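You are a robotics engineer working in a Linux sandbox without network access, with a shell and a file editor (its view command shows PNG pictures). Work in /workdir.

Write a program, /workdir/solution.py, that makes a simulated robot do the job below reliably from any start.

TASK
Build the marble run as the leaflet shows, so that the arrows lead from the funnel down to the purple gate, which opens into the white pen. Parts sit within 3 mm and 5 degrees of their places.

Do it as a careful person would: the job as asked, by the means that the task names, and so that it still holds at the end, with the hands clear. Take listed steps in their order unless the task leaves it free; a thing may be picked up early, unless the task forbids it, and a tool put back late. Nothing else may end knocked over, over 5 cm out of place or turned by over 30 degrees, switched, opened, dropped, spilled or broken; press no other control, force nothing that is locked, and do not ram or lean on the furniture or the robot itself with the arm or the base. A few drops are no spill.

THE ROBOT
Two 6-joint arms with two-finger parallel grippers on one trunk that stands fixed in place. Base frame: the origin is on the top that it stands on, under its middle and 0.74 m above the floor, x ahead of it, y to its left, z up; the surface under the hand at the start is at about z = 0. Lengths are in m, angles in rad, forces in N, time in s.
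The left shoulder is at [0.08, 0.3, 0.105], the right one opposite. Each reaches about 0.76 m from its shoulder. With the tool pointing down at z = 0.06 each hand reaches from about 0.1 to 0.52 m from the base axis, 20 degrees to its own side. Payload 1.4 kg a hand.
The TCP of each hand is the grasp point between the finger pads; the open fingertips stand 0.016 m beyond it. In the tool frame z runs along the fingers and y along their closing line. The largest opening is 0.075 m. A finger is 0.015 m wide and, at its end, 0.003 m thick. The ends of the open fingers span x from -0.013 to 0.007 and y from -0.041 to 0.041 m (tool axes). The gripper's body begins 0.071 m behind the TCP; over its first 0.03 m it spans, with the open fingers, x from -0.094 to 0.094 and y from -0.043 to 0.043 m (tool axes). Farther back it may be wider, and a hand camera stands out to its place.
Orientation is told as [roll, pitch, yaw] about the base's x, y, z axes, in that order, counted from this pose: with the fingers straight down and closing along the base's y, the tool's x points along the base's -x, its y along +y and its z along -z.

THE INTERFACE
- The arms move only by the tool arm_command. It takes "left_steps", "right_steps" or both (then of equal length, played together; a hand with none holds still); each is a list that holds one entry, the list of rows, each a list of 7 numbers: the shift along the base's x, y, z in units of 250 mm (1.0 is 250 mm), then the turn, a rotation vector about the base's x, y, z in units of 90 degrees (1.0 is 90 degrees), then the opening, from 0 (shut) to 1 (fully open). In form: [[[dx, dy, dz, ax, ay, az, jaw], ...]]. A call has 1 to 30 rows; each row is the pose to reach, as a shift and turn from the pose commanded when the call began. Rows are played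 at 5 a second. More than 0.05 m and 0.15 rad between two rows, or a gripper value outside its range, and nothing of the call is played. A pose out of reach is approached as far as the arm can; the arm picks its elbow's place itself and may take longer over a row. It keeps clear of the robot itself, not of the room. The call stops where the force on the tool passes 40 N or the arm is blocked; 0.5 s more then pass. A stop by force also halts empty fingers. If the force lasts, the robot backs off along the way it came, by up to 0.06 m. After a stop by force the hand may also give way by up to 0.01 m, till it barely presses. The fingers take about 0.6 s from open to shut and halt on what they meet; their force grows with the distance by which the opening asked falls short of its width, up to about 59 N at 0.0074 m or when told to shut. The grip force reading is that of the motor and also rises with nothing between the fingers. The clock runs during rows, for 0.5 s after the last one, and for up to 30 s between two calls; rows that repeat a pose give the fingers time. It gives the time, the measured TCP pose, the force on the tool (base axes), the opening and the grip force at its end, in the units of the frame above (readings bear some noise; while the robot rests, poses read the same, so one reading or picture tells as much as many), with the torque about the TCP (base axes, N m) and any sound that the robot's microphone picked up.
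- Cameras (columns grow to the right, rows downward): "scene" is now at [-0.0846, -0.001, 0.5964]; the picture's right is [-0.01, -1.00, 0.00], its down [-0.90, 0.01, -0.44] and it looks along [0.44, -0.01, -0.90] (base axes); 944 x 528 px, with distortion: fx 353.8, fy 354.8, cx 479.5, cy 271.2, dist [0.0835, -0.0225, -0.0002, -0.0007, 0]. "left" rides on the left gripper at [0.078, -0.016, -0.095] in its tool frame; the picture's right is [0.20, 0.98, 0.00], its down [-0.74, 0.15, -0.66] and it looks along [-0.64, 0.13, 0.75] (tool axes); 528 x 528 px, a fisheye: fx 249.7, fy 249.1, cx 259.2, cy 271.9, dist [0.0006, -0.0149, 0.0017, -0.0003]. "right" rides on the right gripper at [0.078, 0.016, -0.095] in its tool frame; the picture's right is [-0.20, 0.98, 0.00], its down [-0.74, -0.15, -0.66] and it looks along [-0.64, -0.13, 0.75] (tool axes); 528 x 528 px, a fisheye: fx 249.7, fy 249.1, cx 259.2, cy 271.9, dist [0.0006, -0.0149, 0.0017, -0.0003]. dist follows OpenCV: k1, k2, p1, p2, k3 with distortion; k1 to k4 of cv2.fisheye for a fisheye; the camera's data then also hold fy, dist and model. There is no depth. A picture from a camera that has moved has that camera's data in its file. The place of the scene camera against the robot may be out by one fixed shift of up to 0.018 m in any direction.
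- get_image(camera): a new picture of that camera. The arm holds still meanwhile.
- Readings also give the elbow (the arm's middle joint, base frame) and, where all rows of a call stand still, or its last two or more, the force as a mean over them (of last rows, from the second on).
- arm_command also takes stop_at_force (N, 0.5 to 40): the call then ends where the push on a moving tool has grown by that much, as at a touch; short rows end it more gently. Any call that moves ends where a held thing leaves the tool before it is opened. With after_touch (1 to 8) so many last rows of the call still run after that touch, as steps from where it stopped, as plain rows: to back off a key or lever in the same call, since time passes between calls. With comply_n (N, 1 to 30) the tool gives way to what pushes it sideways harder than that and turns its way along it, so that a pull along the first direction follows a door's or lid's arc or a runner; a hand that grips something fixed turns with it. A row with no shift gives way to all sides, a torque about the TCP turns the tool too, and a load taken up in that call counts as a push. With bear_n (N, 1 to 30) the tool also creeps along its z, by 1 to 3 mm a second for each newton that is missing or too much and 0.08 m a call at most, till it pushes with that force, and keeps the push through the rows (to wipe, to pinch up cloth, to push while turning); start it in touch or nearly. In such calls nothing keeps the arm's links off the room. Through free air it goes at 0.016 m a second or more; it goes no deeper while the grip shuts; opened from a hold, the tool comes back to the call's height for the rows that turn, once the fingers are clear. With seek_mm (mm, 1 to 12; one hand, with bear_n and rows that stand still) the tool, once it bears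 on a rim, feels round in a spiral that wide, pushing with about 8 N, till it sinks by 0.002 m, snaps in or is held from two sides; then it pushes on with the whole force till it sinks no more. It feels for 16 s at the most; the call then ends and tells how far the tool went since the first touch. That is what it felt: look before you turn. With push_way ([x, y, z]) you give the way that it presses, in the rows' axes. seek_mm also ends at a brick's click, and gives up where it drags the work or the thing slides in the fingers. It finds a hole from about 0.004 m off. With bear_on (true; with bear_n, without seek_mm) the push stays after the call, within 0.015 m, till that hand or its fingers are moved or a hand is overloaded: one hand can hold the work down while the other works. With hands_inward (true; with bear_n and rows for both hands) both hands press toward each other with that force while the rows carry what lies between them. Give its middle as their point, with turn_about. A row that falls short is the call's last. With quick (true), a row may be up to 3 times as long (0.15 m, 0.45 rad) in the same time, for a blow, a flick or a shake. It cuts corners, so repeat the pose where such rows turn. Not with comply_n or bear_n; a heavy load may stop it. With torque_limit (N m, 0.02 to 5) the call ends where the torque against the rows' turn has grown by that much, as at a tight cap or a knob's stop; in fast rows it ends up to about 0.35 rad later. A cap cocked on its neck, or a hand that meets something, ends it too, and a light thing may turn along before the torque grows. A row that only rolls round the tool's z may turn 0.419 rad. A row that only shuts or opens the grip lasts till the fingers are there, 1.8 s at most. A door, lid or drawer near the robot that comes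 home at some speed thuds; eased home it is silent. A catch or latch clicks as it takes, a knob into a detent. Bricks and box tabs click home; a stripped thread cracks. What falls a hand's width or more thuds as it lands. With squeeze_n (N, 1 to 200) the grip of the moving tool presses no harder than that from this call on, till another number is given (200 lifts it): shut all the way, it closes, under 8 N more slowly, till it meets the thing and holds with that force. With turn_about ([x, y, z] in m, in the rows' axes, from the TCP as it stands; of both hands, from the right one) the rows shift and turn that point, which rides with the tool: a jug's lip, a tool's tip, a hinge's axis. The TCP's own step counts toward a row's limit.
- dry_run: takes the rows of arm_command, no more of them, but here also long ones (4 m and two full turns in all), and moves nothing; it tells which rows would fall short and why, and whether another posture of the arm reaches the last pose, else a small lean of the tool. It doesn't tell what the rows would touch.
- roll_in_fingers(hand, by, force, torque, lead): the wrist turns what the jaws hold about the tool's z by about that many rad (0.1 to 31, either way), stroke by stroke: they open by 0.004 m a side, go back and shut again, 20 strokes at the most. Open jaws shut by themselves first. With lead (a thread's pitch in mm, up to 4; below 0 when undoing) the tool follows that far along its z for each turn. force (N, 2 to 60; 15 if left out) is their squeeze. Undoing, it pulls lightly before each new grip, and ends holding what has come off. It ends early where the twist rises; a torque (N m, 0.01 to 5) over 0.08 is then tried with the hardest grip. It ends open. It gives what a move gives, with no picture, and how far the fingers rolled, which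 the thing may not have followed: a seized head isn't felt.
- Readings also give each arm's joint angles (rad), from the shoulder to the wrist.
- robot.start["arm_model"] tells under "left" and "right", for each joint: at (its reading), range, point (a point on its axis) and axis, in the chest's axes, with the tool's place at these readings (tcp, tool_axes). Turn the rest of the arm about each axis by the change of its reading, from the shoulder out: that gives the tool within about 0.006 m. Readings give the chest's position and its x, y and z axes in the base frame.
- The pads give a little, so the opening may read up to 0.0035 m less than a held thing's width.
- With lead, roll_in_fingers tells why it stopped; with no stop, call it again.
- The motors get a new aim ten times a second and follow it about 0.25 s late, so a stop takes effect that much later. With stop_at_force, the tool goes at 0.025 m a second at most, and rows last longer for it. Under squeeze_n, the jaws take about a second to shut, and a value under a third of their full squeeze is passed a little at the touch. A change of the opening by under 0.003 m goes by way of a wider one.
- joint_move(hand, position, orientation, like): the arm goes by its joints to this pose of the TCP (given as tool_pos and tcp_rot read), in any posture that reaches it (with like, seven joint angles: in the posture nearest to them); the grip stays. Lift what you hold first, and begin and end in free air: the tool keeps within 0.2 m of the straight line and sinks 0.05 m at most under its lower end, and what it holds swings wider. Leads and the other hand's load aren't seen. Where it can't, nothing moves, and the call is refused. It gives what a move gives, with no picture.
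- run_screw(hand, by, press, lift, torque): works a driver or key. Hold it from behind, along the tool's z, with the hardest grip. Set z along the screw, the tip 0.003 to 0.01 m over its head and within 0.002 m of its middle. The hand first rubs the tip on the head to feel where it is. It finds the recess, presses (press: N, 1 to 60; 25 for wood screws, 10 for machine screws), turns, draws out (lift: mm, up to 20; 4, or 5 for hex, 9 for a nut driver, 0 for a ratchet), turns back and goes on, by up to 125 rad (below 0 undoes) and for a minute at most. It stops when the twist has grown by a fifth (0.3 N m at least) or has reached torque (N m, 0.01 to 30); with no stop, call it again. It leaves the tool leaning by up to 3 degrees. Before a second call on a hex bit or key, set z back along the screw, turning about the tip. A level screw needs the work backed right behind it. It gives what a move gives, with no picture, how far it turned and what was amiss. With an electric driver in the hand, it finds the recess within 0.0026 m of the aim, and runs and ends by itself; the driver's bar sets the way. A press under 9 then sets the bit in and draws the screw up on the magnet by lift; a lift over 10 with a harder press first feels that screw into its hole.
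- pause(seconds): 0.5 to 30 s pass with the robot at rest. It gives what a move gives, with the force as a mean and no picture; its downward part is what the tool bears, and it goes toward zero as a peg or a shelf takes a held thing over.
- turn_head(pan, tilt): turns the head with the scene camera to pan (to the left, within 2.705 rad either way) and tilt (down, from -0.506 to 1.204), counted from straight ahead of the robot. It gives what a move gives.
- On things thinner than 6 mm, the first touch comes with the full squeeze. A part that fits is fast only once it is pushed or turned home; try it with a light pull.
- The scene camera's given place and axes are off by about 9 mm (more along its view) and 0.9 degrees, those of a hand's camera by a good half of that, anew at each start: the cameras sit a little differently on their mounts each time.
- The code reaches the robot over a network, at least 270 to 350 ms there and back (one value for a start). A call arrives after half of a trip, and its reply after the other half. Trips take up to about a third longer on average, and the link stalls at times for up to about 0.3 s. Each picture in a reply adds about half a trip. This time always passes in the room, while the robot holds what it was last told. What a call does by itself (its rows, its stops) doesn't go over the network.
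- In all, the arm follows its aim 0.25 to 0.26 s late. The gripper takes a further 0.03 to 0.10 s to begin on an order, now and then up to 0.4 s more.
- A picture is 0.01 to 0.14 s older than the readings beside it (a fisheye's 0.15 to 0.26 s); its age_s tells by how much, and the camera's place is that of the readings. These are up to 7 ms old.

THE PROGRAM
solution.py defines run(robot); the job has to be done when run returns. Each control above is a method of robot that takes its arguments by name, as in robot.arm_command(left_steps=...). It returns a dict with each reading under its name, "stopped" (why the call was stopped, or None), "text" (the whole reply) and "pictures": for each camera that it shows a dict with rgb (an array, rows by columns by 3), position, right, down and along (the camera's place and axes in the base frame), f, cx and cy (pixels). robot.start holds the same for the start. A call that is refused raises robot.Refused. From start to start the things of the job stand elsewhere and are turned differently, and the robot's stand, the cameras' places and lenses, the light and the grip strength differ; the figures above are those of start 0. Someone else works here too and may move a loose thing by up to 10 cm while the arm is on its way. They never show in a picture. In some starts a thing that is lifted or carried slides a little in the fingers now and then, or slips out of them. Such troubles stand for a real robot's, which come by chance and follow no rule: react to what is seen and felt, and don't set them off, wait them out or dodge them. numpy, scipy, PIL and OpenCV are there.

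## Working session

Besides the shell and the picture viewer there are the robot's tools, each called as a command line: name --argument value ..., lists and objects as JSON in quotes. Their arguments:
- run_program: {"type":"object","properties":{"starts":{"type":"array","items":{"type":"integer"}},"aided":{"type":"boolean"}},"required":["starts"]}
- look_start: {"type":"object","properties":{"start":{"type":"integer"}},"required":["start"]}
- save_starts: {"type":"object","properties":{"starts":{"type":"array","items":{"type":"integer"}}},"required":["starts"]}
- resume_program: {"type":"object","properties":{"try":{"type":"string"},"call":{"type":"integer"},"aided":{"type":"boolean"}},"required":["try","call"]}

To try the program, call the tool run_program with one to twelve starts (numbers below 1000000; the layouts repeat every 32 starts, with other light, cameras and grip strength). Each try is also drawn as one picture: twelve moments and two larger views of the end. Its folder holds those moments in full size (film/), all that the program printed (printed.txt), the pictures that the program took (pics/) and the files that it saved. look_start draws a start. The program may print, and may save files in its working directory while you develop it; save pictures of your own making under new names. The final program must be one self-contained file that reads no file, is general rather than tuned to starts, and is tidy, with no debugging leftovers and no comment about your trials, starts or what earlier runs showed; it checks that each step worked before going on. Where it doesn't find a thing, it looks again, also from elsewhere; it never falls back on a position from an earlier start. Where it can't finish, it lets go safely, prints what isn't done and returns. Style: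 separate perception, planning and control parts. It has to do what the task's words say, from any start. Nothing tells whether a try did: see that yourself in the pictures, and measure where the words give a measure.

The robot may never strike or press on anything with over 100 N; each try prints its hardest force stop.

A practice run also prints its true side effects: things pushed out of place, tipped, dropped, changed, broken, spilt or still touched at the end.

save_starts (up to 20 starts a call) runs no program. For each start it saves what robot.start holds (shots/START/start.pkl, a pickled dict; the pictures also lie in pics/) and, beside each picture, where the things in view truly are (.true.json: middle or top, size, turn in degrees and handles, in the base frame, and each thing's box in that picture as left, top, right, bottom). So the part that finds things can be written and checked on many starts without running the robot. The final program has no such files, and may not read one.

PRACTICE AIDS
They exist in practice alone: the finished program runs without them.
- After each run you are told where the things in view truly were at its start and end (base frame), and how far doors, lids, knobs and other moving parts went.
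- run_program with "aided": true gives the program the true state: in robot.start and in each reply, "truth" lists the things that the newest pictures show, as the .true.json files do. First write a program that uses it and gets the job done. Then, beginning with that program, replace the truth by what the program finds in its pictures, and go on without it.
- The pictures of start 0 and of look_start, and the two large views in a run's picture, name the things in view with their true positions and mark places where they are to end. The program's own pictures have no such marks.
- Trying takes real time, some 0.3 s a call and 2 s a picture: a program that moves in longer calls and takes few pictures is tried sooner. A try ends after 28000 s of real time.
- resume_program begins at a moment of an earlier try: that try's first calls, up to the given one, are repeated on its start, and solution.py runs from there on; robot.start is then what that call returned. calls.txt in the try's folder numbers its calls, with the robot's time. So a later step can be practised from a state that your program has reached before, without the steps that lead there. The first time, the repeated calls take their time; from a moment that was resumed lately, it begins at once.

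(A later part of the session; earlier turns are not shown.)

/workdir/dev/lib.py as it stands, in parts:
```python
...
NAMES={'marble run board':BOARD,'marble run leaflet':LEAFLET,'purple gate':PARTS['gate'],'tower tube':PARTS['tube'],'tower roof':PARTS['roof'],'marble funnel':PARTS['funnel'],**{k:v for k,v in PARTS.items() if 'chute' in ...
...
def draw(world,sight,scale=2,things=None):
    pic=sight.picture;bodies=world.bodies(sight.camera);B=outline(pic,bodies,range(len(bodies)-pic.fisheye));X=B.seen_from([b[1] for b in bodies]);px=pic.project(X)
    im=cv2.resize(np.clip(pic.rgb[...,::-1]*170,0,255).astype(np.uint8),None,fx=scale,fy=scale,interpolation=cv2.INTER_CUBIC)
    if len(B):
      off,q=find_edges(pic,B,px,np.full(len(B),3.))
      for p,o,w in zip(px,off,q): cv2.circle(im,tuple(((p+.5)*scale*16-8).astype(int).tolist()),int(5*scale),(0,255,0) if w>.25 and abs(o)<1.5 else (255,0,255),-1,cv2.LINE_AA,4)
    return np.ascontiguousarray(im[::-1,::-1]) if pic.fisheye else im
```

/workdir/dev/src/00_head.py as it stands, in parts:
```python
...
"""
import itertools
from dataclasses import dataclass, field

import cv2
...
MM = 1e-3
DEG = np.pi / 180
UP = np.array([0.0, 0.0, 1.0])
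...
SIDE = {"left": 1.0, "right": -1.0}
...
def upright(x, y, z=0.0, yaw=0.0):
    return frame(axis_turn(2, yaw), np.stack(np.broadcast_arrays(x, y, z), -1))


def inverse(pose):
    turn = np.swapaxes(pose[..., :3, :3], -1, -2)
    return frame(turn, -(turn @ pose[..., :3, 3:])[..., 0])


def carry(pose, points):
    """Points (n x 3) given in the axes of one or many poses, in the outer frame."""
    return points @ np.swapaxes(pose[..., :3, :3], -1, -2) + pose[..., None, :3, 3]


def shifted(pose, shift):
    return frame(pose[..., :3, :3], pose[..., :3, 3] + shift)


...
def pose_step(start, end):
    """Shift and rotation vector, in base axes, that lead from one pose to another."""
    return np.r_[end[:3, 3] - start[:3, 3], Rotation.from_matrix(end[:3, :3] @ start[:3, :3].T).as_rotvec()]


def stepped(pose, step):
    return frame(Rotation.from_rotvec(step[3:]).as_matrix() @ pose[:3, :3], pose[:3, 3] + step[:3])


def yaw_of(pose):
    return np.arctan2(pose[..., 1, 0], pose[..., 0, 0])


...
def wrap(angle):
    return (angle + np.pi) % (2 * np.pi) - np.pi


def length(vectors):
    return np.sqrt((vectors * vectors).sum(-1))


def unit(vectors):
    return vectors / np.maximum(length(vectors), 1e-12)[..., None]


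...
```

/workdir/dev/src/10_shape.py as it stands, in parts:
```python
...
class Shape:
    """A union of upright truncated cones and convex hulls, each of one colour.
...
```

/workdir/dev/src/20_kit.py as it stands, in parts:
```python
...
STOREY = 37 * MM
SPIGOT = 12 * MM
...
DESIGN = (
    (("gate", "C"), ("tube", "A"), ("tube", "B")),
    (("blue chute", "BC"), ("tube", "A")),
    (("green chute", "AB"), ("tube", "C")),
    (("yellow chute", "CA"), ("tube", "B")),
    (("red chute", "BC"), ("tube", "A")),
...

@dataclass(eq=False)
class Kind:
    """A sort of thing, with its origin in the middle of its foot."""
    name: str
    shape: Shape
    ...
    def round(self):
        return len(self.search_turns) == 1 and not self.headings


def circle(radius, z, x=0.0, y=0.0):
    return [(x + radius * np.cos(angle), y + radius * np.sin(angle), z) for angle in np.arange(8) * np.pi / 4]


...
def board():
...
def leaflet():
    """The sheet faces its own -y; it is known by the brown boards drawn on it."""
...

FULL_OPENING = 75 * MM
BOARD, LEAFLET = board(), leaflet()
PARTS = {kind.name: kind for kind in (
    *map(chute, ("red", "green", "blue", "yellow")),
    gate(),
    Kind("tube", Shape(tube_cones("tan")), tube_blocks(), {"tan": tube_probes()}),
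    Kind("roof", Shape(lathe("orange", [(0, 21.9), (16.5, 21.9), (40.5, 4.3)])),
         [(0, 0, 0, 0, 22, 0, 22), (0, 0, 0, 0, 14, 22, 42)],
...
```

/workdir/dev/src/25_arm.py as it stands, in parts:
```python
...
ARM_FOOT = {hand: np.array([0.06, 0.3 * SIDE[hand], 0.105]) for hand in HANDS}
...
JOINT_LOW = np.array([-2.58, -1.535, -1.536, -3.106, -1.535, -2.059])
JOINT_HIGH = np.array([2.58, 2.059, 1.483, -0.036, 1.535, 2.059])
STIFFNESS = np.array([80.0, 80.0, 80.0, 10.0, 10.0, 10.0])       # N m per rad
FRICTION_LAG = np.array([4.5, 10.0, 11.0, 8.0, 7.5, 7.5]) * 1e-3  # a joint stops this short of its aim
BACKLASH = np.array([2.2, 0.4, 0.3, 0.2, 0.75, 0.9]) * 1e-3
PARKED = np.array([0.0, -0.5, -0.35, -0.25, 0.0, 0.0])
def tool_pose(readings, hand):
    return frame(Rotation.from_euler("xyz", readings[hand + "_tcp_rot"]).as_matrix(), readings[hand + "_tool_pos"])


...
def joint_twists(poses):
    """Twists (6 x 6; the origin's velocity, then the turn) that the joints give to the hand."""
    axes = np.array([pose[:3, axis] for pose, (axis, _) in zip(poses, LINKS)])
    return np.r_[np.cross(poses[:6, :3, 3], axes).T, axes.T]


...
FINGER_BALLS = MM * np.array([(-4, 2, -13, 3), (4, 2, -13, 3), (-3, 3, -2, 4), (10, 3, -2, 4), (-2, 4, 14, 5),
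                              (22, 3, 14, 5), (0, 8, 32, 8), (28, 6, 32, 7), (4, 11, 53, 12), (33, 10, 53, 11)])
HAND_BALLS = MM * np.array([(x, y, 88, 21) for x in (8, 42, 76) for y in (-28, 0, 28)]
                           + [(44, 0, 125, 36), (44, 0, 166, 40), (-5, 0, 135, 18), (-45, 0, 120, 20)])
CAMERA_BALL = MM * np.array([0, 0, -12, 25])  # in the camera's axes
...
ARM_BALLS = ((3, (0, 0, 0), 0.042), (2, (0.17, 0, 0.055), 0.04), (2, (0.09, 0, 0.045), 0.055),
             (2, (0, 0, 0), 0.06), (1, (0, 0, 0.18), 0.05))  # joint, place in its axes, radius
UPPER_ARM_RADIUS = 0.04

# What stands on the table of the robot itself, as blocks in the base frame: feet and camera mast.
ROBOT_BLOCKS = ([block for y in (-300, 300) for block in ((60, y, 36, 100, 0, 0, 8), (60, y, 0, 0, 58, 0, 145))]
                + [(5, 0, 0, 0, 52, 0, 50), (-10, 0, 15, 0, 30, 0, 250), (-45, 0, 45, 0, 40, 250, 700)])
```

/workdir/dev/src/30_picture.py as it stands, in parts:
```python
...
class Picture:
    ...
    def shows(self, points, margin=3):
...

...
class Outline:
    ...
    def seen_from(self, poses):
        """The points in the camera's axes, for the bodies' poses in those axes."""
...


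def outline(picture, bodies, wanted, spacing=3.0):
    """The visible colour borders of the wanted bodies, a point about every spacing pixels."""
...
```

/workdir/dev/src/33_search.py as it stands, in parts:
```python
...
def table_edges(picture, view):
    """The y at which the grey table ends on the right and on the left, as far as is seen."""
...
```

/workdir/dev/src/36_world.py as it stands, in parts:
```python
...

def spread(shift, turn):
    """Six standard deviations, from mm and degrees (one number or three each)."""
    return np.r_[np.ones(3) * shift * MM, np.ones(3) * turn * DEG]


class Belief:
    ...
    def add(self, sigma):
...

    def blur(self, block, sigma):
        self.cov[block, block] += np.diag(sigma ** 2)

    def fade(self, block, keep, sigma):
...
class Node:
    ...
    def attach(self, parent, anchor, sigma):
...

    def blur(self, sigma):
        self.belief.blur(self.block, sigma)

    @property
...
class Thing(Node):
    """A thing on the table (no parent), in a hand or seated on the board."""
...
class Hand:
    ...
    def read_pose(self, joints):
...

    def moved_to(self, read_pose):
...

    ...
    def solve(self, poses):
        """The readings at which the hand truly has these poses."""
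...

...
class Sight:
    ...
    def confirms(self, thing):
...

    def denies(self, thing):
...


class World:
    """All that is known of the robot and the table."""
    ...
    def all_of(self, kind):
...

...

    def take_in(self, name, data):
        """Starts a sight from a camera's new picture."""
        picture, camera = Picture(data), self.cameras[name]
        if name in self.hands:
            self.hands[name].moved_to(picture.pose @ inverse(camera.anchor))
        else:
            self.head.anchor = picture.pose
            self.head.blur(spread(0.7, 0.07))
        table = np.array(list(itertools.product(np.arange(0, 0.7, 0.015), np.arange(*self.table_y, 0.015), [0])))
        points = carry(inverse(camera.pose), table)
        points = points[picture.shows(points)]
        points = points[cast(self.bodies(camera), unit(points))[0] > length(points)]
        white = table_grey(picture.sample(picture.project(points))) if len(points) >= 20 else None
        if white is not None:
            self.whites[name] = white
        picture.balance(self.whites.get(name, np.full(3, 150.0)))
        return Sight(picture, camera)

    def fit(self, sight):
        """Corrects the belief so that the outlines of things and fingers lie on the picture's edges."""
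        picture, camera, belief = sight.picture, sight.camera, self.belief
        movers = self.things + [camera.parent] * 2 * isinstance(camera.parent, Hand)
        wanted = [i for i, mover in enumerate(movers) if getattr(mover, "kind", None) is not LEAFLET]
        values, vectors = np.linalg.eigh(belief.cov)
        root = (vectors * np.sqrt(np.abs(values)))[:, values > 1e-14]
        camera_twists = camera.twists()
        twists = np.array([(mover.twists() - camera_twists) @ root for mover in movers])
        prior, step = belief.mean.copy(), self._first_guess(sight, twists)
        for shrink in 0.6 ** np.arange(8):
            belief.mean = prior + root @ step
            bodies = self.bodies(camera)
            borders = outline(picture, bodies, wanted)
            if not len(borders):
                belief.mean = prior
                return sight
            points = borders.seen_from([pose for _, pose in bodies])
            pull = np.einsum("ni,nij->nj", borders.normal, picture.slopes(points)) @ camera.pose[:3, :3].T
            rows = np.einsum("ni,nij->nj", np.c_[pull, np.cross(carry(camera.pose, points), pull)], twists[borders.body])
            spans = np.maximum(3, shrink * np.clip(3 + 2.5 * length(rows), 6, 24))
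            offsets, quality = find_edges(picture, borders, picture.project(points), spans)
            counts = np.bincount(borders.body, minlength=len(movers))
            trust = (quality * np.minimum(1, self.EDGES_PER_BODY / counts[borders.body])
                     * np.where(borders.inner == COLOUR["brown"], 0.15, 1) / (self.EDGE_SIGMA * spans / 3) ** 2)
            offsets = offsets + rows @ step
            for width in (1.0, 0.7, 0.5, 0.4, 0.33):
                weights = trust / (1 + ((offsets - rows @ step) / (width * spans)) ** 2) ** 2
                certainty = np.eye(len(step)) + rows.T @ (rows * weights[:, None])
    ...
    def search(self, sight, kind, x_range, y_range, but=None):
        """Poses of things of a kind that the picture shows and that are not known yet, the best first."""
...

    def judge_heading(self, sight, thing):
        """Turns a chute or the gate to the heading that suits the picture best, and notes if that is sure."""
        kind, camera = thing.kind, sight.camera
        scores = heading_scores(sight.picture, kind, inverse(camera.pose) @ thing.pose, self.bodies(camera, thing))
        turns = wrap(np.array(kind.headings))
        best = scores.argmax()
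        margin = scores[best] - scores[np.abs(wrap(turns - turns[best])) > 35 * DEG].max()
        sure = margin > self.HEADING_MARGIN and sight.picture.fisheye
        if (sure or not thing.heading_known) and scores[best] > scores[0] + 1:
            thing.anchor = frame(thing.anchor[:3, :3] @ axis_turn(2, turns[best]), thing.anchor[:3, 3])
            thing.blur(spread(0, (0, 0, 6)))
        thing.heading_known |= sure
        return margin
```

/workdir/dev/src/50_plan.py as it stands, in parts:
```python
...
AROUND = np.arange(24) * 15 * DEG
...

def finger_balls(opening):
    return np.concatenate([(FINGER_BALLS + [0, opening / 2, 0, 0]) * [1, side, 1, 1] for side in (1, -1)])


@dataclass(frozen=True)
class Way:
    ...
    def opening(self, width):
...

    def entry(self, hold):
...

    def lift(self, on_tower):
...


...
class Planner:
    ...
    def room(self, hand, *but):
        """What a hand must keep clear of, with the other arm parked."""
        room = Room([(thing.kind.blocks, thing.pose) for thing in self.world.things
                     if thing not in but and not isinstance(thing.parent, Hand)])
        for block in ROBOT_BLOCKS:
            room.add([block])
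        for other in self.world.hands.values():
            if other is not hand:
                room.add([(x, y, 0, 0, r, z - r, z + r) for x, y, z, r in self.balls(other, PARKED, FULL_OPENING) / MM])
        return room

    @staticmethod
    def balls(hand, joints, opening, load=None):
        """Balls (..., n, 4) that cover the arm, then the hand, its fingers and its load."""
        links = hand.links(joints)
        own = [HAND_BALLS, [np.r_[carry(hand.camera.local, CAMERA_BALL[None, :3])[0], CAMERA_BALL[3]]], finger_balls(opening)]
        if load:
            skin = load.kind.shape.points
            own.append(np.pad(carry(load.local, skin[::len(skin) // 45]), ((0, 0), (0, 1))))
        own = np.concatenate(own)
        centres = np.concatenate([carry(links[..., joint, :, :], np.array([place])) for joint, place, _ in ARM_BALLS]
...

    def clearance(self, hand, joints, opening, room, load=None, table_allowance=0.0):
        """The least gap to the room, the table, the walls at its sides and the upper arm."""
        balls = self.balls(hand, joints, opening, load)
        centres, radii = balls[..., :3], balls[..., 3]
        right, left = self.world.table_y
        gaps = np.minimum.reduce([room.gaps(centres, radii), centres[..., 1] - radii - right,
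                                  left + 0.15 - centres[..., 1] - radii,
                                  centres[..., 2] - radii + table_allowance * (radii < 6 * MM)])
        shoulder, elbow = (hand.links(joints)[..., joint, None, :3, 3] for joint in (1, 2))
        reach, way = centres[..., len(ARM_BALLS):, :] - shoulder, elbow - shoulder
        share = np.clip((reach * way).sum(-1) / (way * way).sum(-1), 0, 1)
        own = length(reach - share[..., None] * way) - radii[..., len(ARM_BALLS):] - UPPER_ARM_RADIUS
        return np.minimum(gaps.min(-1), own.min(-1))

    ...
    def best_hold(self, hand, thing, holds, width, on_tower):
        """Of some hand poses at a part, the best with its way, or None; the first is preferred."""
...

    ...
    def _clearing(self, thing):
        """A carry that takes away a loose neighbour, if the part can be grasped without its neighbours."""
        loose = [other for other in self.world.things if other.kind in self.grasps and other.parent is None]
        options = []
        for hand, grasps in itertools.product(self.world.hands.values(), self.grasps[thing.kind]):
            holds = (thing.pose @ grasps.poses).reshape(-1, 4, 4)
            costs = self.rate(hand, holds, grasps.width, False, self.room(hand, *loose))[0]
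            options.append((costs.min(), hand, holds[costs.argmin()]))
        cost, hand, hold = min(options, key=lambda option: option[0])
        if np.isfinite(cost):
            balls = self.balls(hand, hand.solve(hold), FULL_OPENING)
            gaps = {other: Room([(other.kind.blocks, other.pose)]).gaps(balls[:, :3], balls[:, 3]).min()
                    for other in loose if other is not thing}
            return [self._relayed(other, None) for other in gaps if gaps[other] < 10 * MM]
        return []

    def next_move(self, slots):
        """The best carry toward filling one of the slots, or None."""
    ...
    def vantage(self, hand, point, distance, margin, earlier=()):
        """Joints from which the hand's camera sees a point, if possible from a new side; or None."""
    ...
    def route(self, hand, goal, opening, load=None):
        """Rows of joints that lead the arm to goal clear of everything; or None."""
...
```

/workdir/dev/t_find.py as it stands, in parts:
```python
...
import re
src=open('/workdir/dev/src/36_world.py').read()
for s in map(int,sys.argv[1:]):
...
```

View /workdir/v/a.png

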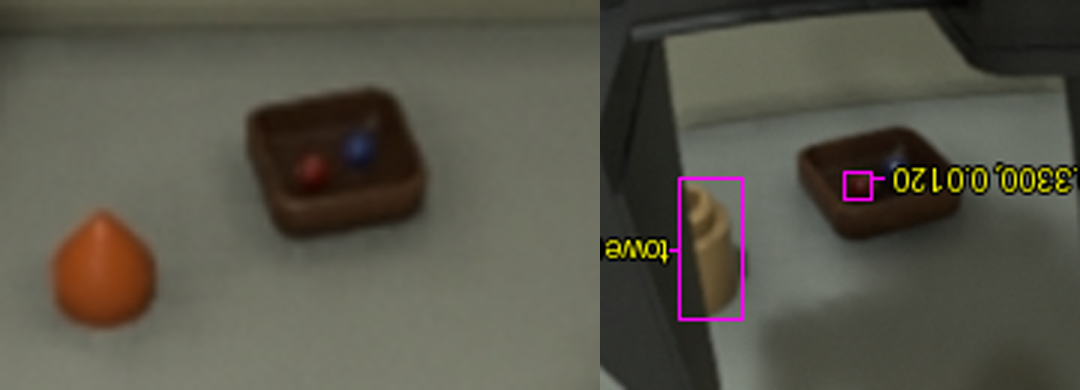

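```bash
cd /workdir/dev; python3 - <<'E'
s=open('src/20_kit.py').read()
s=s.replace('''FULL_OPENING = 75 * MM
BOARD, LEAFLET = board(), leaflet()''','''def dish():
    corners = [point for x in (-23, 23) for y in (-23, 23) for z in (0, 22) for point in circle(12, z, x, y)]
    return Kind("dish", Shape([], [("brown", MM * np.array(corners))]), [(0, 0, 25, 25, 12, 0, 23)],
                {"brown": [(x, y, 20) for x in (-27, 0, 27) for y in (-27, 0, 27) if x or y]}, np.arange(9) * 10 * DEG)


FULL_OPENING = 75 * MM
BOARD, LEAFLET, DISH = board(), leaflet(), dish()''')
s=s.replace('''

@dataclass(eq=False)
class Slot:''','''
EXPECTED = Counter([BOARD, LEAFLET] + [PARTS[name] for name in PARTS for step in DESIGN for used, _ in step if used == name] + [DISH])


@dataclass(eq=False)
class Slot:''')
open('src/20_kit.py','w').write(s)
s=open('src/00_head.py').read()
s=s.replace("import itertools\n","import itertools\nfrom collections import Counter\n")
open('src/00_head.py','w').write(s)

s=open('src/50_plan.py').read()
a=s.index("    @staticmethod\n    def balls(");b=s.index("    def clearance(")
s=s[:a]+s[b:]
s=s.replace("self.balls(other, PARKED","other.balls(PARKED").replace("self.balls(hand, joints","hand.balls(joints").replace("self.balls(hand, hand.solve","hand.balls(hand.solve")
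s=s.replace('''def finger_balls(opening):
    return np.concatenate([(FINGER_BALLS + [0, opening / 2, 0, 0]) * [1, side, 1, 1] for side in (1, -1)])


''','')
open('src/50_plan.py','w').write(s)

s=open('src/25_arm.py').read()
s=s.replace('''UPPER_ARM_RADIUS = 0.04
''','''UPPER_ARM_RADIUS = 0.04


def finger_balls(opening):
    return np.concatenate([(FINGER_BALLS + [0, opening / 2, 0, 0]) * [1, side, 1, 1] for side in (1, -1)])

''')
open('src/25_arm.py','w').write(s)

s=open('src/36_world.py').read()
s=s.replace('''    def blur(self, block, sigma):
        self.cov[block, block] += np.diag(sigma ** 2)
''','''    def blur(self, block, sigma, axes=np.eye(3)):
        root = np.kron(np.eye(2), axes) * sigma
        self.cov[block, block] += root @ root.T
''')
s=s.replace('''    def blur(self, sigma):
        self.belief.blur(self.block, sigma)
''','''    def blur(self, sigma, axes=np.eye(3)):
        """Adds doubt along the parent's axes, or along other axes given in those."""
        self.belief.blur(self.block, sigma, axes)

    @property
    def doubt(self):
        return np.sqrt(np.abs(np.diag(self.belief.cov)[self.block]))
''')
s=s.replace('''

@dataclass
class Sight:''','''
    def balls(self, joints, opening, load=None):
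        """Balls (..., n, 4) that cover the arm, then the hand, its fingers and its load."""
        links = self.links(joints)
        own = [HAND_BALLS, [np.r_[carry(self.camera.local, CAMERA_BALL[None, :3])[0], CAMERA_BALL[3]]], finger_balls(opening)]
        if load:
            skin = load.kind.shape.points
            own.append(np.pad(carry(load.local, skin[::len(skin) // 45]), ((0, 0), (0, 1))))
        own = np.concatenate(own)
        centres = np.concatenate([carry(links[..., joint, :, :], np.array([place])) for joint, place, _ in ARM_BALLS]
                                 + [carry(links[..., -1, :, :], own[:, :3])], -2)
        radii = np.r_[[radius for _, _, radius in ARM_BALLS], own[:, 3]]
        return np.concatenate([centres, np.broadcast_to(radii[:, None], centres.shape[:-1] + (1,))], -1)

    def screens(self, camera):
        """Balls that may hide things from a camera; its own gripper is drawn exactly and so left out."""
        balls, links = self.balls(self.joints, self.width), self.links(self.joints)
        upper_arm = np.linspace(self.foot.pose[:3, 3] - 0.05 * UP, links[2, :3, 3], 10)
        return np.r_[np.c_[upper_arm, np.full(10, 0.05)], balls[:len(ARM_BALLS)] if camera is self.camera else balls]


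@dataclass
class Sight:''')
s=s.replace('''    def take_in(self, name, data):''','''    def screened(self, camera, points):
        """Whether an arm stands between a camera and points given in its axes."""
        balls = np.concatenate([hand.screens(camera) for hand in self.hands.values()])
        centres = carry(inverse(camera.pose), balls[:, :3])
        along = unit(points) @ centres.T
        return ((length(centres) ** 2 - along ** 2 < (balls[:, 3] + 5 * MM) ** 2)
                & (along > balls[:, 3]) & (along < length(points)[:, None])).any(1)

    def take_in(self, name, data):''')
s=s.replace('''            borders = outline(picture, bodies, wanted)
            if not len(borders):
                belief.mean = prior
                return sight
            points = borders.seen_from([pose for _, pose in bodies])
''','''            borders = outline(picture, bodies, wanted)
            points = borders.seen_from([pose for _, pose in bodies])
            keep = ~self.screened(camera, points)
            borders, points = borders[keep], points[keep]
            if not len(borders):
                belief.mean = prior
                return sight
''')
s=s.replace('''if getattr(mover, "kind", None) is not LEAFLET]''','''if getattr(mover, "kind", None) not in (LEAFLET, DISH)]''')
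s=s.replace('''    def judge_heading(''','''    def missing(self):
        return EXPECTED - Counter(thing.kind for thing in self.things)

    def complete(self, sight):
        """Adds those of the missing things that the picture clearly shows."""
        known = len(self.things)
        for kind, count in self.missing().items():
            for pose in self.search(sight, kind, TABLE_X, self.table_y)[:count]:
                self.things.append(Thing(self.belief, kind, pose))
        if len(self.things) > known:
            self.fit(sight)
            self.things[known:] = [thing for thing in self.things[known:]
                                   if thing.kind in (LEAFLET, DISH) or sight.support.get(thing, 0) >= 0.55]

    def judge_heading(''')
s=s.replace('''def spread(shift, turn):''','''TABLE_X = (-0.03, 0.72)


def spread(shift, turn):''')
open('src/36_world.py','w').write(s)
E
cat > src/60_control.py <<'E'
# ======================================================================================
# Control
# ======================================================================================

class Setback(Exception):
    """A step did not go as planned; the job looks again and goes on from what it sees."""


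def miss(pose, goal):
    """How far a pose is from a goal, with a turn counted at the distance of a part's end."""
    step = pose_step(pose, goal)
    return np.hypot(length(step[:3]), 60 * MM * length(step[3:]))


class Arm:
    """Moves one arm, allowing for its soft and sticky joints."""
    STILL = 0.6e-3  # joint changes below this are not worth making

    def __init__(self, robot, hand):
        self.robot, self.hand = robot, hand
        self.readings = robot.start
        self.aimed = tool_pose(robot.start, hand.name)
        self.in_step = False  # whether aimed is exactly what the robot holds as its command
        self.opening = FULL_OPENING
        self.lags = np.array([-FRICTION_LAG, FRICTION_LAG])  # aim minus reading, going down and up

    def _note(self, readings):
        self.readings = readings
        self.hand.moved_to(tool_pose(readings, self.hand.name))
        self.hand.width = readings[self.hand.name + "_grip_width"]

    def get_in_step(self):
        """In free air, makes the present pose the commanded one."""
        if not self.in_step:
            name = self.hand.name
            place, turn, joints = (list(self.readings[name + key]) for key in ("_tool_pos", "_tcp_rot", "_joint angles"))
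            self.aimed = tool_pose(self.readings, name)
            self._note(self.robot.joint_move(hand=name, position=place, orientation=turn, like=joints))
            self.in_step = True

    def _play(self, aims):
        """Plays poses as rows, with more in between where they lie too far apart."""
        poses = [self.aimed]
        for aim in aims:
            start, step = poses[-1], pose_step(poses[-1], aim)
            count = 1 + int(max(length(step[:3]) / 0.048, length(step[3:]) / 0.145))
            poses += [stepped(start, step * (i + 1) / count) for i in range(count)]
        for first in range(1, len(poses), 30):
            batch = poses[first:first + 30]
            rows = [[*(pose_step(self.aimed, pose) / np.repeat([0.25, np.pi / 2], 3)).tolist(), self.opening / FULL_OPENING]
                    for pose in batch]
            self._note(self.robot.arm_command(**{self.hand.name + "_steps": [rows]}))
            self.aimed = batch[-1]
            if self.readings["stopped"] or any(words in self.readings["text"] for words in ("out of reach", "would meet")):
                self.aimed, self.in_step = tool_pose(self.readings, self.hand.name), False
                raise Setback(f"the {self.hand.name} arm stopped short: {self.readings['stopped'] or 'out of reach'}")

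    def follow(self, path, push=None):
        """Leads the arm along rows of joint readings; push is a force (base axes) to end with."""
        joints, way, aims = self.hand.joints, np.zeros(6), []
        for row in path:
            moving = np.abs(row - joints) > self.STILL
            way, joints = np.where(moving, np.sign(row - joints), way), np.where(moving, row, joints)
            aims.append(row + self.lags.mean(0) + way * np.diff(self.lags, axis=0)[0] / 2)
        if push is not None:
            links = self.hand.links(path[-1])
            give = joint_twists(links).T @ np.r_[push, np.cross(links[-1, :3, 3], push)] / STIFFNESS
            aims += [aims[-1] + share * give for share in (0.5, 1.0)]
        self._play(self.hand.read_pose(np.array(aims + aims[-1:])))
        return way, aims[-1] - self.hand.joints

    def follow_freely(self, path):
        """Follows a path through free air, and learns from it how far the joints lag."""
        way, lag = self.follow(path)
        self.lags[0] = np.where(way < 0, np.clip(lag, -0.03, 0.01), self.lags[0])
        self.lags[1] = np.where(way > 0, np.clip(lag, -0.01, 0.03), self.lags[1])

    def line(self, goal, stride=15 * MM):
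        """Rows of joint readings that take the hand straight to a true pose."""
        hand, start = self.hand, self.hand.pose
        step, count = pose_step(start, goal), 1 + int(miss(start, goal) / stride)
        path = hand.solve(np.array([stepped(start, step * (i + 1) / count) for i in range(count)]))
        if not (np.minimum(path - JOINT_LOW, JOINT_HIGH - path) > 0).all():
            raise Setback(f"the {hand.name} hand cannot go straight to its aim")
        return path + hand.slack - np.clip(hand.slack - (path - hand.joints), -BACKLASH, BACKLASH)

    def reach(self, goal, tolerance, stride=15 * MM, tries=4):
        """Goes straight to a true pose and corrects what is left; tells whether it got there."""
        for _ in range(tries):
            if miss(self.hand.pose, goal) > tolerance:
                self.follow_freely(self.line(goal, stride))
        return miss(self.hand.pose, goal) <= tolerance

    def relax(self):
        """Takes the push off whatever the hand touches, without moving it."""
        self.follow([self.hand.joints])

    def set_opening(self, opening):
        if abs(opening - self.opening) > 3 * MM:
            self.opening = opening
            self._play([self.aimed])


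E
cat > src/70_job.py <<'E'
# ======================================================================================
# The job
# ======================================================================================

IN_HAND = spread((1.5, 0.3, 1.5), (0.7, 2.0, 0.7))  # in the hand's axes, after a grip or a carry
NUDGE = spread((1.5, 1.5, 0), (0, 0, 1.0))          # of a loose thing, between two visits
HOVER = SPIGOT + 5 * MM
SEATING_PUSH = -8.0 * UP
GATE_TOLERANCE = 2.5 * DEG
MAX_SETBACKS = 30

# Swing of each parked arm, then the head's pan and tilt; between them they show the whole table.
OUTLOOKS = ((0.0, 0.0, 1.0), (-0.5, 0.0, 1.0), (-0.5, 0.6, 1.0), (-0.5, -0.6, 1.0), (0.7, 0.0, 1.15))


class Job:
    def __init__(self, robot):
        self.robot = robot
        self.world = World(robot.start)
        self.planner = Planner(self.world)
        self.arms = {hand: Arm(robot, hand) for hand in self.world.hands.values()}
        self.slots = [Slot(PARTS[name], storey, pegs) for storey, step in enumerate(DESIGN) for name, pegs in step]
        self.calibrated = set()
        self.head = None

    # ---- looking ----

    def picture(self, camera):
        return self.world.take_in(camera, self.robot.get_image(camera=camera)["pictures"][camera])

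    def look(self, hand):
        return self.world.fit(self.picture(hand.name))

    def scene(self, outlook):
        swing, *head = outlook
        for hand in self.arms:
            self.park(hand, swing * SIDE[hand.name])
        if head != self.head:
            self.robot.turn_head(pan=head[0], tilt=head[1])
            self.head = head
        return self.picture("scene")

    def forget(self, thing):
        self.world.things.remove(thing)
        for slot in self.slots:
            if slot.part is thing:
                slot.part = None

    def survey(self):
        """Brings the belief up to date with the table, looking from elsewhere for what is missing."""
        world = self.world
        for outlook in OUTLOOKS:
            sight = self.scene(outlook)
            if not world.things:
                world.table_y = table_edges(sight.picture, inverse(sight.camera.pose))
            else:
                world.fit(sight)
            for thing in [thing for thing in world.things if sight.denies(thing) and thing.kind in PARTS.values()]:
                print(f"The {thing.kind.name} is no longer where it was.")
                self.forget(thing)
            world.complete(sight)
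            if not set(world.missing()) - {DISH}:
                break
        for hand in self.arms:
            self.park(hand)

    def look_at(self, hand, point, distance, earlier):
        """Takes a look with a hand's camera from a side not yet in earlier; None if there is no such view."""
        margin = (15 if hand in self.calibrated else 45) * MM
        joints = self.planner.vantage(hand, point, distance, margin, earlier)
        path = None if joints is None else self.planner.route(hand, joints, FULL_OPENING)
        if path is None:
            return None
        self.arms[hand].set_opening(FULL_OPENING)
        self.arms[hand].follow_freely(path)
        earlier.append(hand.camera.pose[:3, 3])
        return self.look(hand)

    def calibrate(self, hand):
        """Learns where a hand truly is from a few looks at known things, before it comes near any."""
        if hand not in self.calibrated:
            parts = sorted((thing for thing in self.world.things if thing.kind in PARTS.values()),
                           key=lambda thing: length(thing.pose[:2, 3] - [0.32, 0.2 * SIDE[hand.name]]))
            earlier = []
            for thing in [parts[0], self.world.board, parts[1], parts[2]]:
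                self.look_at(hand, thing.pose[:3, 3], 0.1, earlier)
            self.calibrated.add(hand)

    def inspect(self, thing, turn_doubt):
        """Looks at a chute or the gate from near by until it is sure which way it points."""
        point, earlier = thing.pose[:3, 3] + 20 * MM * UP, []
        hand = min(self.arms, key=lambda hand: abs(length(point - ARM_FOOT[hand.name]) - 0.3))
        self.calibrate(hand)
        for _ in range(5):
            thing.blur(NUDGE * (thing.parent is None))
            sight = self.look_at(hand, point, 0.06, earlier)
            if sight is None or sight.denies(thing):
                raise Setback(f"the {thing.kind.name} is not to be seen where it was")
            self.world.judge_heading(sight, thing)
            self.world.fit(sight)
            if thing.heading_known and thing.doubt[5] < turn_doubt:
                break
        thing.heading_known = True

    # ---- moving ----

    def travel(self, hand, joints, load=None):
        path = self.planner.route(hand, joints, max(hand.width, self.arms[hand].opening), load)
        if path is None:
            raise Setback(f"no free way for the {hand.name} arm")
        self.arms[hand].follow_freely(path)

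    def park(self, hand, swing=0.0):
        parked = PARKED + [swing, 0, 0, 0, 0, 0]
        if np.abs(hand.joints - parked).max() > 0.05:
            self.travel(hand, parked)
        self.arms[hand].get_in_step()

    def unfold(self):
        """Raises both arms from their start, out of the scene camera's view."""
        for hand, arm in self.arms.items():
            arm.get_in_step()
            for goal in (np.r_[hand.joints[0], PARKED[1:]], PARKED):
                arm.follow_freely(np.linspace(hand.joints, goal, 2 + int(np.abs(goal - hand.joints).max() / 0.08))[1:])

    # ---- one carry ----

    def choose_hold(self, hand, thing, holds, width, on_tower):
        choice = self.planner.best_hold(hand, thing, holds, width, on_tower)
        if choice is None:
            raise Setback(f"the {hand.name} hand has no room at the {thing.kind.name}")
        return choice

    def take(self, move):
        hand, thing, arm = move.hand, move.thing, self.arms[move.hand]
        hold, way = self.choose_hold(hand, thing, (thing.pose @ move.grasp)[None], move.width, False)
        arm.set_opening(way.opening(move.width))
        self.travel(hand, hand.solve(way.entry(hold)))
        thing.blur(NUDGE)
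        for _ in range(3):
            if not self.look(hand).confirms(thing):
                raise Setback(f"the {thing.kind.name} is not where it was")
            hold = thing.pose @ move.grasp
            if miss(hand.pose, way.entry(hold)) < 6 * MM:
                break
            arm.reach(way.entry(hold), 2 * MM)
        arm.reach(way.entry(hold), 2 * MM, tries=2)
        if not arm.reach(hold, 1.2 * MM) and miss(hand.pose, hold) > 4 * MM:
            raise Setback(f"the fingers did not get around the {thing.kind.name}")
        grasp = inverse(thing.pose) @ hand.pose
        arm.set_opening(0.0)
        if abs(hand.width - move.width + 1.5 * MM) > 3 * MM:
            raise Setback(f"the fingers did not close on the {thing.kind.name}")
        local, yaw_doubt = inverse(grasp), thing.doubt[5]
        local[1, 3] = inverse(move.grasp)[1, 3]
        thing.attach(hand, local, IN_HAND)
        thing.blur(np.r_[0, 0, 0, 0, 0, yaw_doubt * (not thing.kind.round)], local[:3, :3])
        arm.follow(arm.line(shifted(hand.pose, way.lift(False))))
        self.check_load(hand, thing)

    def check_load(self, hand, thing):
        """Sees how a part lies in the fingers now."""
        thing.blur(IN_HAND)
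        if hand.width < 10 * MM or not self.look(hand).confirms(thing):
            raise Setback(f"the {thing.kind.name} is not in the fingers as it should be")

    def seat_of(self, slot):
        """The pose in which a part sits on the spigots below its slot, as they really stand."""
        pose = self.world.board.pose @ slot.on_board
        if slot.storey == 0:
            return pose
        below = [next(other for other in self.slots if other.storey == slot.storey - 1 and peg in other.pegs)
                 for peg in slot.pegs]
        spigots = np.array([carry(other.part.pose, np.array([[other.kind.sockets[other.pegs.index(peg)], 0, STOREY]]))[0]
                            for peg, other in zip(slot.pegs, below)])
        run = spigots[-1] - spigots[0]
        return upright(*spigots.mean(0), np.arctan2(run[1], run[0]) if len(spigots) > 1 else yaw_of(pose))

    def bring(self, move):
        """Carries the held part over its goal; gives the turn of a round part there, and the way."""
        hand, thing, on_tower = move.hand, move.thing, move.slot is not None
        goal = self.seat_of(move.slot) if on_tower else move.goal
        turns = upright(0, 0, 0, (yaw_of(move.goal) - yaw_of(goal) + AROUND) if thing.kind.round else np.zeros(1))
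        hold, way = self.choose_hold(hand, thing, goal @ turns @ inverse(thing.local), move.width, on_tower)
        turn = inverse(goal) @ hold @ thing.local
        self.travel(hand, hand.solve(shifted(hold, way.lift(on_tower))), thing)
        self.check_load(hand, thing)
        return turn, way

    def put_down(self, move):
        hand, thing, arm = move.hand, move.thing, self.arms[move.hand]
        turn, way = self.bring(move)
        hold = move.goal @ turn @ inverse(thing.local)
        arm.reach(shifted(hold, 5 * MM * UP), 2 * MM)
        arm.follow(arm.line(hold, 4 * MM), push=-3.0 * UP)
        self.let_go(move, way, None, upright(*thing.pose[:2, 3], 0, yaw_of(thing.pose)))
        if not self.look(hand).confirms(thing):
            raise Setback(f"the {thing.kind.name} did not stay where it was put")

    def seat(self, move):
        hand, thing, slot, arm = move.hand, move.thing, move.slot, self.arms[move.hand]
        turn, way = self.bring(move)

        def hold(height):
            return shifted(self.seat_of(slot) @ turn, height * UP) @ inverse(thing.local)

        for attempt in range(4):
            for _ in range(3):
                arm.reach(hold(HOVER), 0.6 * MM)
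                if not self.look(hand).confirms(thing):
                    raise Setback(f"the {thing.kind.name} is not in the fingers as it should be")
                if miss(hand.pose, hold(HOVER)) < 1.0 * MM:
                    break
            arm.follow(arm.line(hold(4 * MM), 4 * MM))
            if hand.pose[2, 3] - hold(0)[2, 3] < 8 * MM:
                arm.follow(arm.line(hold(0), 4 * MM), push=SEATING_PUSH)
                arm.relax()
                self.check_load(hand, thing)
                if self.gap_under(thing, slot) < 1.5 * MM:
                    break
            arm.follow(arm.line(shifted(hand.pose, (hold(HOVER)[2, 3] - hand.pose[2, 3]) * UP), 6 * MM))
            self.check_load(hand, thing)
        else:
            raise Setback(f"the {thing.kind.name} would not go on to its spigot")
        pose = self.seat_of(slot) @ turn
        if thing.kind.headings and len(slot.pegs) == 1:
            pose = upright(*pose[:3, 3], yaw_of(thing.pose))
        self.let_go(move, way, self.world.board, pose)
        self.world.board.blur(spread((0.5, 0.5, 0), (0, 0, 0.2)))
        if not self.look(hand).confirms(thing):
            raise Setback(f"the {thing.kind.name} did not stay in its place")
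        slot.part = thing

    def gap_under(self, thing, slot):
        sockets = np.array([[x, 0, 0] for x in thing.kind.sockets])
        return (carry(thing.pose, sockets) - carry(self.seat_of(slot), sockets))[:, 2].max()

    def let_go(self, move, way, parent, pose):
        hand, thing, arm = move.hand, move.thing, self.arms[move.hand]
        arm.relax()
        arm.set_opening(way.opening(move.width))
        if parent:
            turn_doubt = 3.0 if thing.kind.headings and len(thing.kind.sockets) == 1 else 0.15
            thing.attach(parent, inverse(parent.pose) @ pose, spread(0.3, (0.3, 0.3, turn_doubt)))
        else:
            thing.attach(None, pose, 1.5 * NUDGE)
        arm.follow(arm.line(way.entry(hand.pose)))

    # ---- the whole ----

    def open_slots(self):
        """The unfilled slots of the lowest storey that has any."""
        empty = [slot for slot in self.slots if slot.part is None]
        return [slot for slot in empty if slot.storey == empty[0].storey]

    def advance(self, slots):
        for thing in [thing for slot in slots for thing in self.world.all_of(slot.kind) if not thing.heading_known]:
            return self.inspect(thing, 1.5 * DEG)
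        move = self.planner.next_move(slots)
        if move is None:
            raise Setback("no way to go on with the " + ", ".join(map(str, slots)))
        if move.hand not in self.calibrated:
            return self.calibrate(move.hand)
        self.take(move)
        if move.slot:
            self.seat(move)
        else:
            self.put_down(move)

    def run(self):
        self.unfold()
        self.survey()
        while slots := self.open_slots():
            self.advance(slots)
            self.survey()


def run(robot):
    Job(robot).run()
E
cat > hook.py <<'E'


# ---- development hook ----
import pickle as _pk, time as _tm, traceback as _tb
_run=run
class _Rec:
    def __init__(s,r): s._r=r;s.start=r.start;s.Refused=r.Refused;s._f=open('log.pkl','wb');s._n=0;s._put('start',{},r.start)
    def _put(s,name,k,out):
        o=dict(out)
        if 'pictures' in o: o['pictures']={c:{a:b for a,b in p.items() if a!='rgb'} for c,p in o['pictures'].items()}
        _pk.dump((name,k,o),s._f);s._f.flush()
    def __getattr__(s,name):
        def call(**k):
            try: out=getattr(s._r,name)(**k)
            except s.Refused as e: s._put(name,k,{'refused':str(e)});raise
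            s._put(name,k,out);return out
        return call
def run(robot):
    try: _run(_Rec(robot))
    except Exception: print(_tb.format_exc()[-900:])
    print('cpu',round(_tm.process_time()))
E
cat > build.sh <<'E'
cd /workdir/dev; cat src/*.py > ../solution.py; [ "$1" = final ] || cat hook.py >> ../solution.py; python3 -c "import ast;ast.parse(open('/workdir/solution.py').read())"; wc -l ../solution.py
E
bash build.sh; echo $OPENBLAS_NUM_THREADS $OMP_NUM_THREADS
```

```text
1911 ../solution.py
```

run_program --starts '[0]' --aided true

```text
start 0: the program ran to its end; ended at 51 s after 22 calls; force stops 0; side effects: none; picture: runs/009_start0/film.png
truly, at the start (base frame, m): marble run board middle [0.409, 0.011, 0.016], turned -90.0 degrees; purple gate middle [0.108, -0.06, 0.025], turned 97.0 degrees; blue chute middle [0.23, -0.31, 0.025], turned -85.0 degrees; green chute middle [0.481, 0.296, 0.025], turned -90.0 degrees; yellow chute middle [0.427, -0.27, 0.025], turned -99.0 degrees; red chute middle [0.369, 0.327, 0.025], turned -83.0 degrees; tower tube middle [0.252, 0.074, 0.025], turned -151.0 degrees; tower tube middle [0.232, 0.314, 0.025], turned -108.0 degrees; tower tube middle [0.3, 0.188, 0.025], turned -142.0 degrees; tower tube middle [0.281, 0.525, 0.025], turned -119.0 degrees; tower tube middle [0.333, -0.289, 0.025], turned 19.0 degrees; tower tube middle [0.584, -0.241, 0.025], turned 7.0 degrees; marble funnel middle [0.368, -0.533, 0.021], turned 22.0 degrees; tower roof middle [0.424, 0.513, 0.021], turned 10.0 degrees; tower roof middle [0.309, -0.374, 0.021], turned -176.0 degrees; marble middle [0.629, -0.33, 0.012], turned -90.0 degrees
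truly, at the end (base frame, m): marble run board middle [0.409, 0.011, 0.016], turned -90.0 degrees; purple gate middle [0.108, -0.06, 0.025], turned 97.0 degrees; blue chute middle [0.23, -0.31, 0.025], turned -85.0 degrees; green chute middle [0.481, 0.296, 0.025], turned -90.0 degrees; red chute middle [0.369, 0.327, 0.025], turned -83.0 degrees; tower tube middle [0.252, 0.074, 0.025], turned -151.0 degrees; tower tube middle [0.232, 0.314, 0.025], turned -108.0 degrees; tower tube middle [0.3, 0.188, 0.025], turned -142.0 degrees; tower tube middle [0.281, 0.525, 0.025], turned -119.0 degrees; tower tube middle [0.584, -0.241, 0.025], turned 7.0 degrees; tower roof middle [0.424, 0.513, 0.021], turned 10.0 degrees; tower roof middle [0.309, -0.374, 0.021], turned -176.0 degrees
Traceback (most recent call last):
  File "solution.py", line 1909, in run
    try: _run(_Rec(robot))
         ~~~~^^^^^^^^^^^^^
  File "solution.py", line 1890, in run
    Job(robot).run()
    ~~~~~~~~~~~~~~^^
  File "solution.py", line 1885, in run
    self.advance(slots)
    ~~~~~~~~~~~~^^^^^^^
  File "solution.py", line 1869, in advance
    return self.inspect(thing, 1.5 * DEG)
           ~~~~~~~~~~~~^^^^^^^^^^^^^^^^^^
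  File "solution.py", line 1709, in inspect
    raise Setback(f"the {thing.kind.name} is not to be seen where it was")
<run_path>.Setback: the gate is not to be seen where it was

cpu 10
```

```bash
cd /workdir/dev; cat > replay.py <<'E'
"""replay.py RUN [first last] [-d]: runs the current code on a try's recorded replies."""
from lib import *
class End(BaseException): pass
def load(run):
    d=glob.glob(f'/workdir/runs/{int(run):03d}_*')[0];f=open(d+'/log.pkl','rb');L=[]
    while True:
        try: L.append(pickle.load(f))
        except Exception: break
    return d,L
class Fake:
    class Refused(Exception): pass
    def __init__(s,run):
        s.d,s.L=load(run);s.i=0;s.files=sorted(f for f in glob.glob(s.d+'/pics/*.png') if '/000_' not in f)
        s.start=s.L[0][2];s.truth=s.start.get('truth')
        for c,p in s.start['pictures'].items(): p['rgb']=cv2.imread(f'{s.d}/pics/000_{c}.png')[...,::-1]
    def __getattr__(s,name):
        def call(**k):
            s.i+=1
            if s.i>=len(s.L): raise End('log ends')
            n,kk,o=s.L[s.i]
            if n!=name or k.get('camera')!=kk.get('camera'): raise End(f'diverges at {s.i}: {name} vs {n}')
            if 'refused' in o: raise s.Refused(o['refused'])
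            if n=='get_image': o=dict(o);o['pictures']={k['camera']:dict(o['pictures'][k['camera']],rgb=cv2.imread(s.files.pop(0))[...,::-1])}
            s.truth=o.get('truth',s.truth);s.out=o
            return o
        return call
def errors(w,truth,things):
    out=[]
    for t in things:
        c=[x for x in truth or [] if NAMES.get(x['name']) is t.kind]
        if not c or t.kind is LEAFLET: continue
        mid=carry(t.pose,t.kind.shape.middle[None])[0];x=min(c,key=lambda x:length(mid-x['centre']));d=(mid-x['centre'])/MM
        if length(d)<40: out.append((t,d,wrap(yaw_of(t.pose)-x['yaw']*DEG)/DEG))
    return out
if __name__=='__main__':
    a=[x for x in sys.argv[1:] if x[0]!='-'];r=Fake(a[0]);lo,hi=(int(a[1]),int(a[2])) if len(a)>2 else (0,9999);job=Job(r);w=job.world
    fit=World.fit
    def fit2(self,sight):
        if r.i>hi: raise End('done')
        t0=time.time();fit(self,sight)
        if r.i>=lo:
            cam=[k for k,v in w.cameras.items() if v is sight.camera][0];who=sys._getframe(2).f_code.co_name
            E=errors(w,r.truth,[t for t in w.things if sight.shown.get(t,0)>12])
            near=sorted([t for t in sight.shown if sight.shown[t]>12],key=lambda t:length(t.pose[:3,3]-(sight.camera.parent.pose if cam!='scene' else sight.camera.pose)[:3,3]))
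            e={t:(d,y) for t,d,y in E}
            txt=' '.join(f"{t.kind.name[:3]}:{sight.support[t]:.2f}"+(f"{e[t][0].round(1)}"+(f"{e[t][1]:.0f}" if not t.kind.round else '') if t in e else '') for t in near[:2 if cam!='scene' else 0])
            weak=' '.join(f"{t.kind.name[:3]}:{sight.support[t]:.2f}" for t in near[2 if cam!='scene' else 0:] if sight.support[t]<.55)
            print(r.i,cam[0],who[:9],txt,'| n',len(near),'err',np.mean([d for _,d,_ in E],0).round(1) if E else '',('weak '+weak) if weak else '')
            if '-d' in sys.argv: cv2.imwrite(f'/workdir/v/r{r.i}.jpg',draw(w,sight,2))
        return sight
    World.fit=fit2
    try: job.run()
    except End as e: print(e)
    except Setback as e: print('Setback',r.i,e)
E
cat > tile.py <<'E'
import sys,cv2,numpy as np
# tile.py size cols n...
size,cols=int(sys.argv[1]),int(sys.argv[2]);ims=[]
for n in sys.argv[3:]:
    c=n.endswith('c');n=n.rstrip('c');im=cv2.imread(n if '/' in n else f'/workdir/v/r{n}.jpg');h,w=im.shape[:2]
    if '/pics/' in n and h==w: im=im[::-1,::-1]
    if c: im=im[h//5:h*4//5,w//5:w*4//5]
    im=cv2.resize(im,(size,size*h//w),interpolation=cv2.INTER_AREA if size<im.shape[1] else cv2.INTER_CUBIC);cv2.putText(im,n.split('/')[-1],(4,18),0,.6,(0,255,255),2);ims.append(im)
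H=max(i.shape[0] for i in ims);ims=[np.pad(i,((0,H-i.shape[0]),(0,0),(0,0))) for i in ims]
while len(ims)%cols: ims.append(ims[0]*0)
cv2.imwrite('/workdir/v/a.jpg',np.vstack([np.hstack(ims[i:i+cols]) for i in range(0,len(ims),cols)]))
E
python3 replay.py 9 -d
```

```text
8 s survey  | n 15 err [-7.2 15.8 -0.5] 
10 r look_at tub:0.85[-10.   13.2  -0.6] blu:0.93[-10.1  13.7  -0.6]179 | n 6 err [-10.1  12.9  -0.4] weak boa:0.37
12 r look_at boa:0.62[-7.  11.8 -0. ]-1 tub:0.37[-6.6 13.7 -0.6] | n 7 err [-7.3 12.7 -0.5] 
14 r look_at yel:0.67[-9.5 12.3 -0.6]180 tub:0.90[-9.1 12.9 -0.6] | n 5 err [-8.6 12.2 -0.5] weak boa:0.00
16 r look_at blu:0.82[-9.  13.  -0.6]179 roo:0.57[-9.9 12.4 -0.8] | n 6 err [-8.9 12.1 -0.5] weak boa:0.42
18 r look_at gat:0.72[-4.4  9.9 -0.6]-100 blu:0.85[-8.9 12.9 -0.6]179 | n 6 err [-7.3 12.1 -0.6] weak tub:0.54
18 r advance gat:0.79[-8.3 13.6 -0.6]-1 blu:0.83[-8.9 12.9 -0.6]179 | n 6 err [-7.9 12.7 -0.6] weak tub:0.50
20 r look_at gat:0.65[-8.2 14.7 -0.6]-1 tub:0.93[-6.6 13.7 -0.6] | n 5 err [-6.3 13.5 -0.5] 
20 r advance gat:0.65[-8.3 14.6 -0.6]-1 tub:0.92[-6.6 13.8 -0.6] | n 5 err [-6.3 13.4 -0.5] 
22 r look_at gat:0.29[-8.3 14.2 -0.6]-1 tub:0.97[-6.6 13.8 -0.6] | n 2 err [-7.5 14.  -0.6] 
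Setback 22 the gate is not to be seen where it was
```

```bash
cd /workdir/dev; python3 tile.py 640 3 10 12 14 18 20 22
```

```text
(no output)
```

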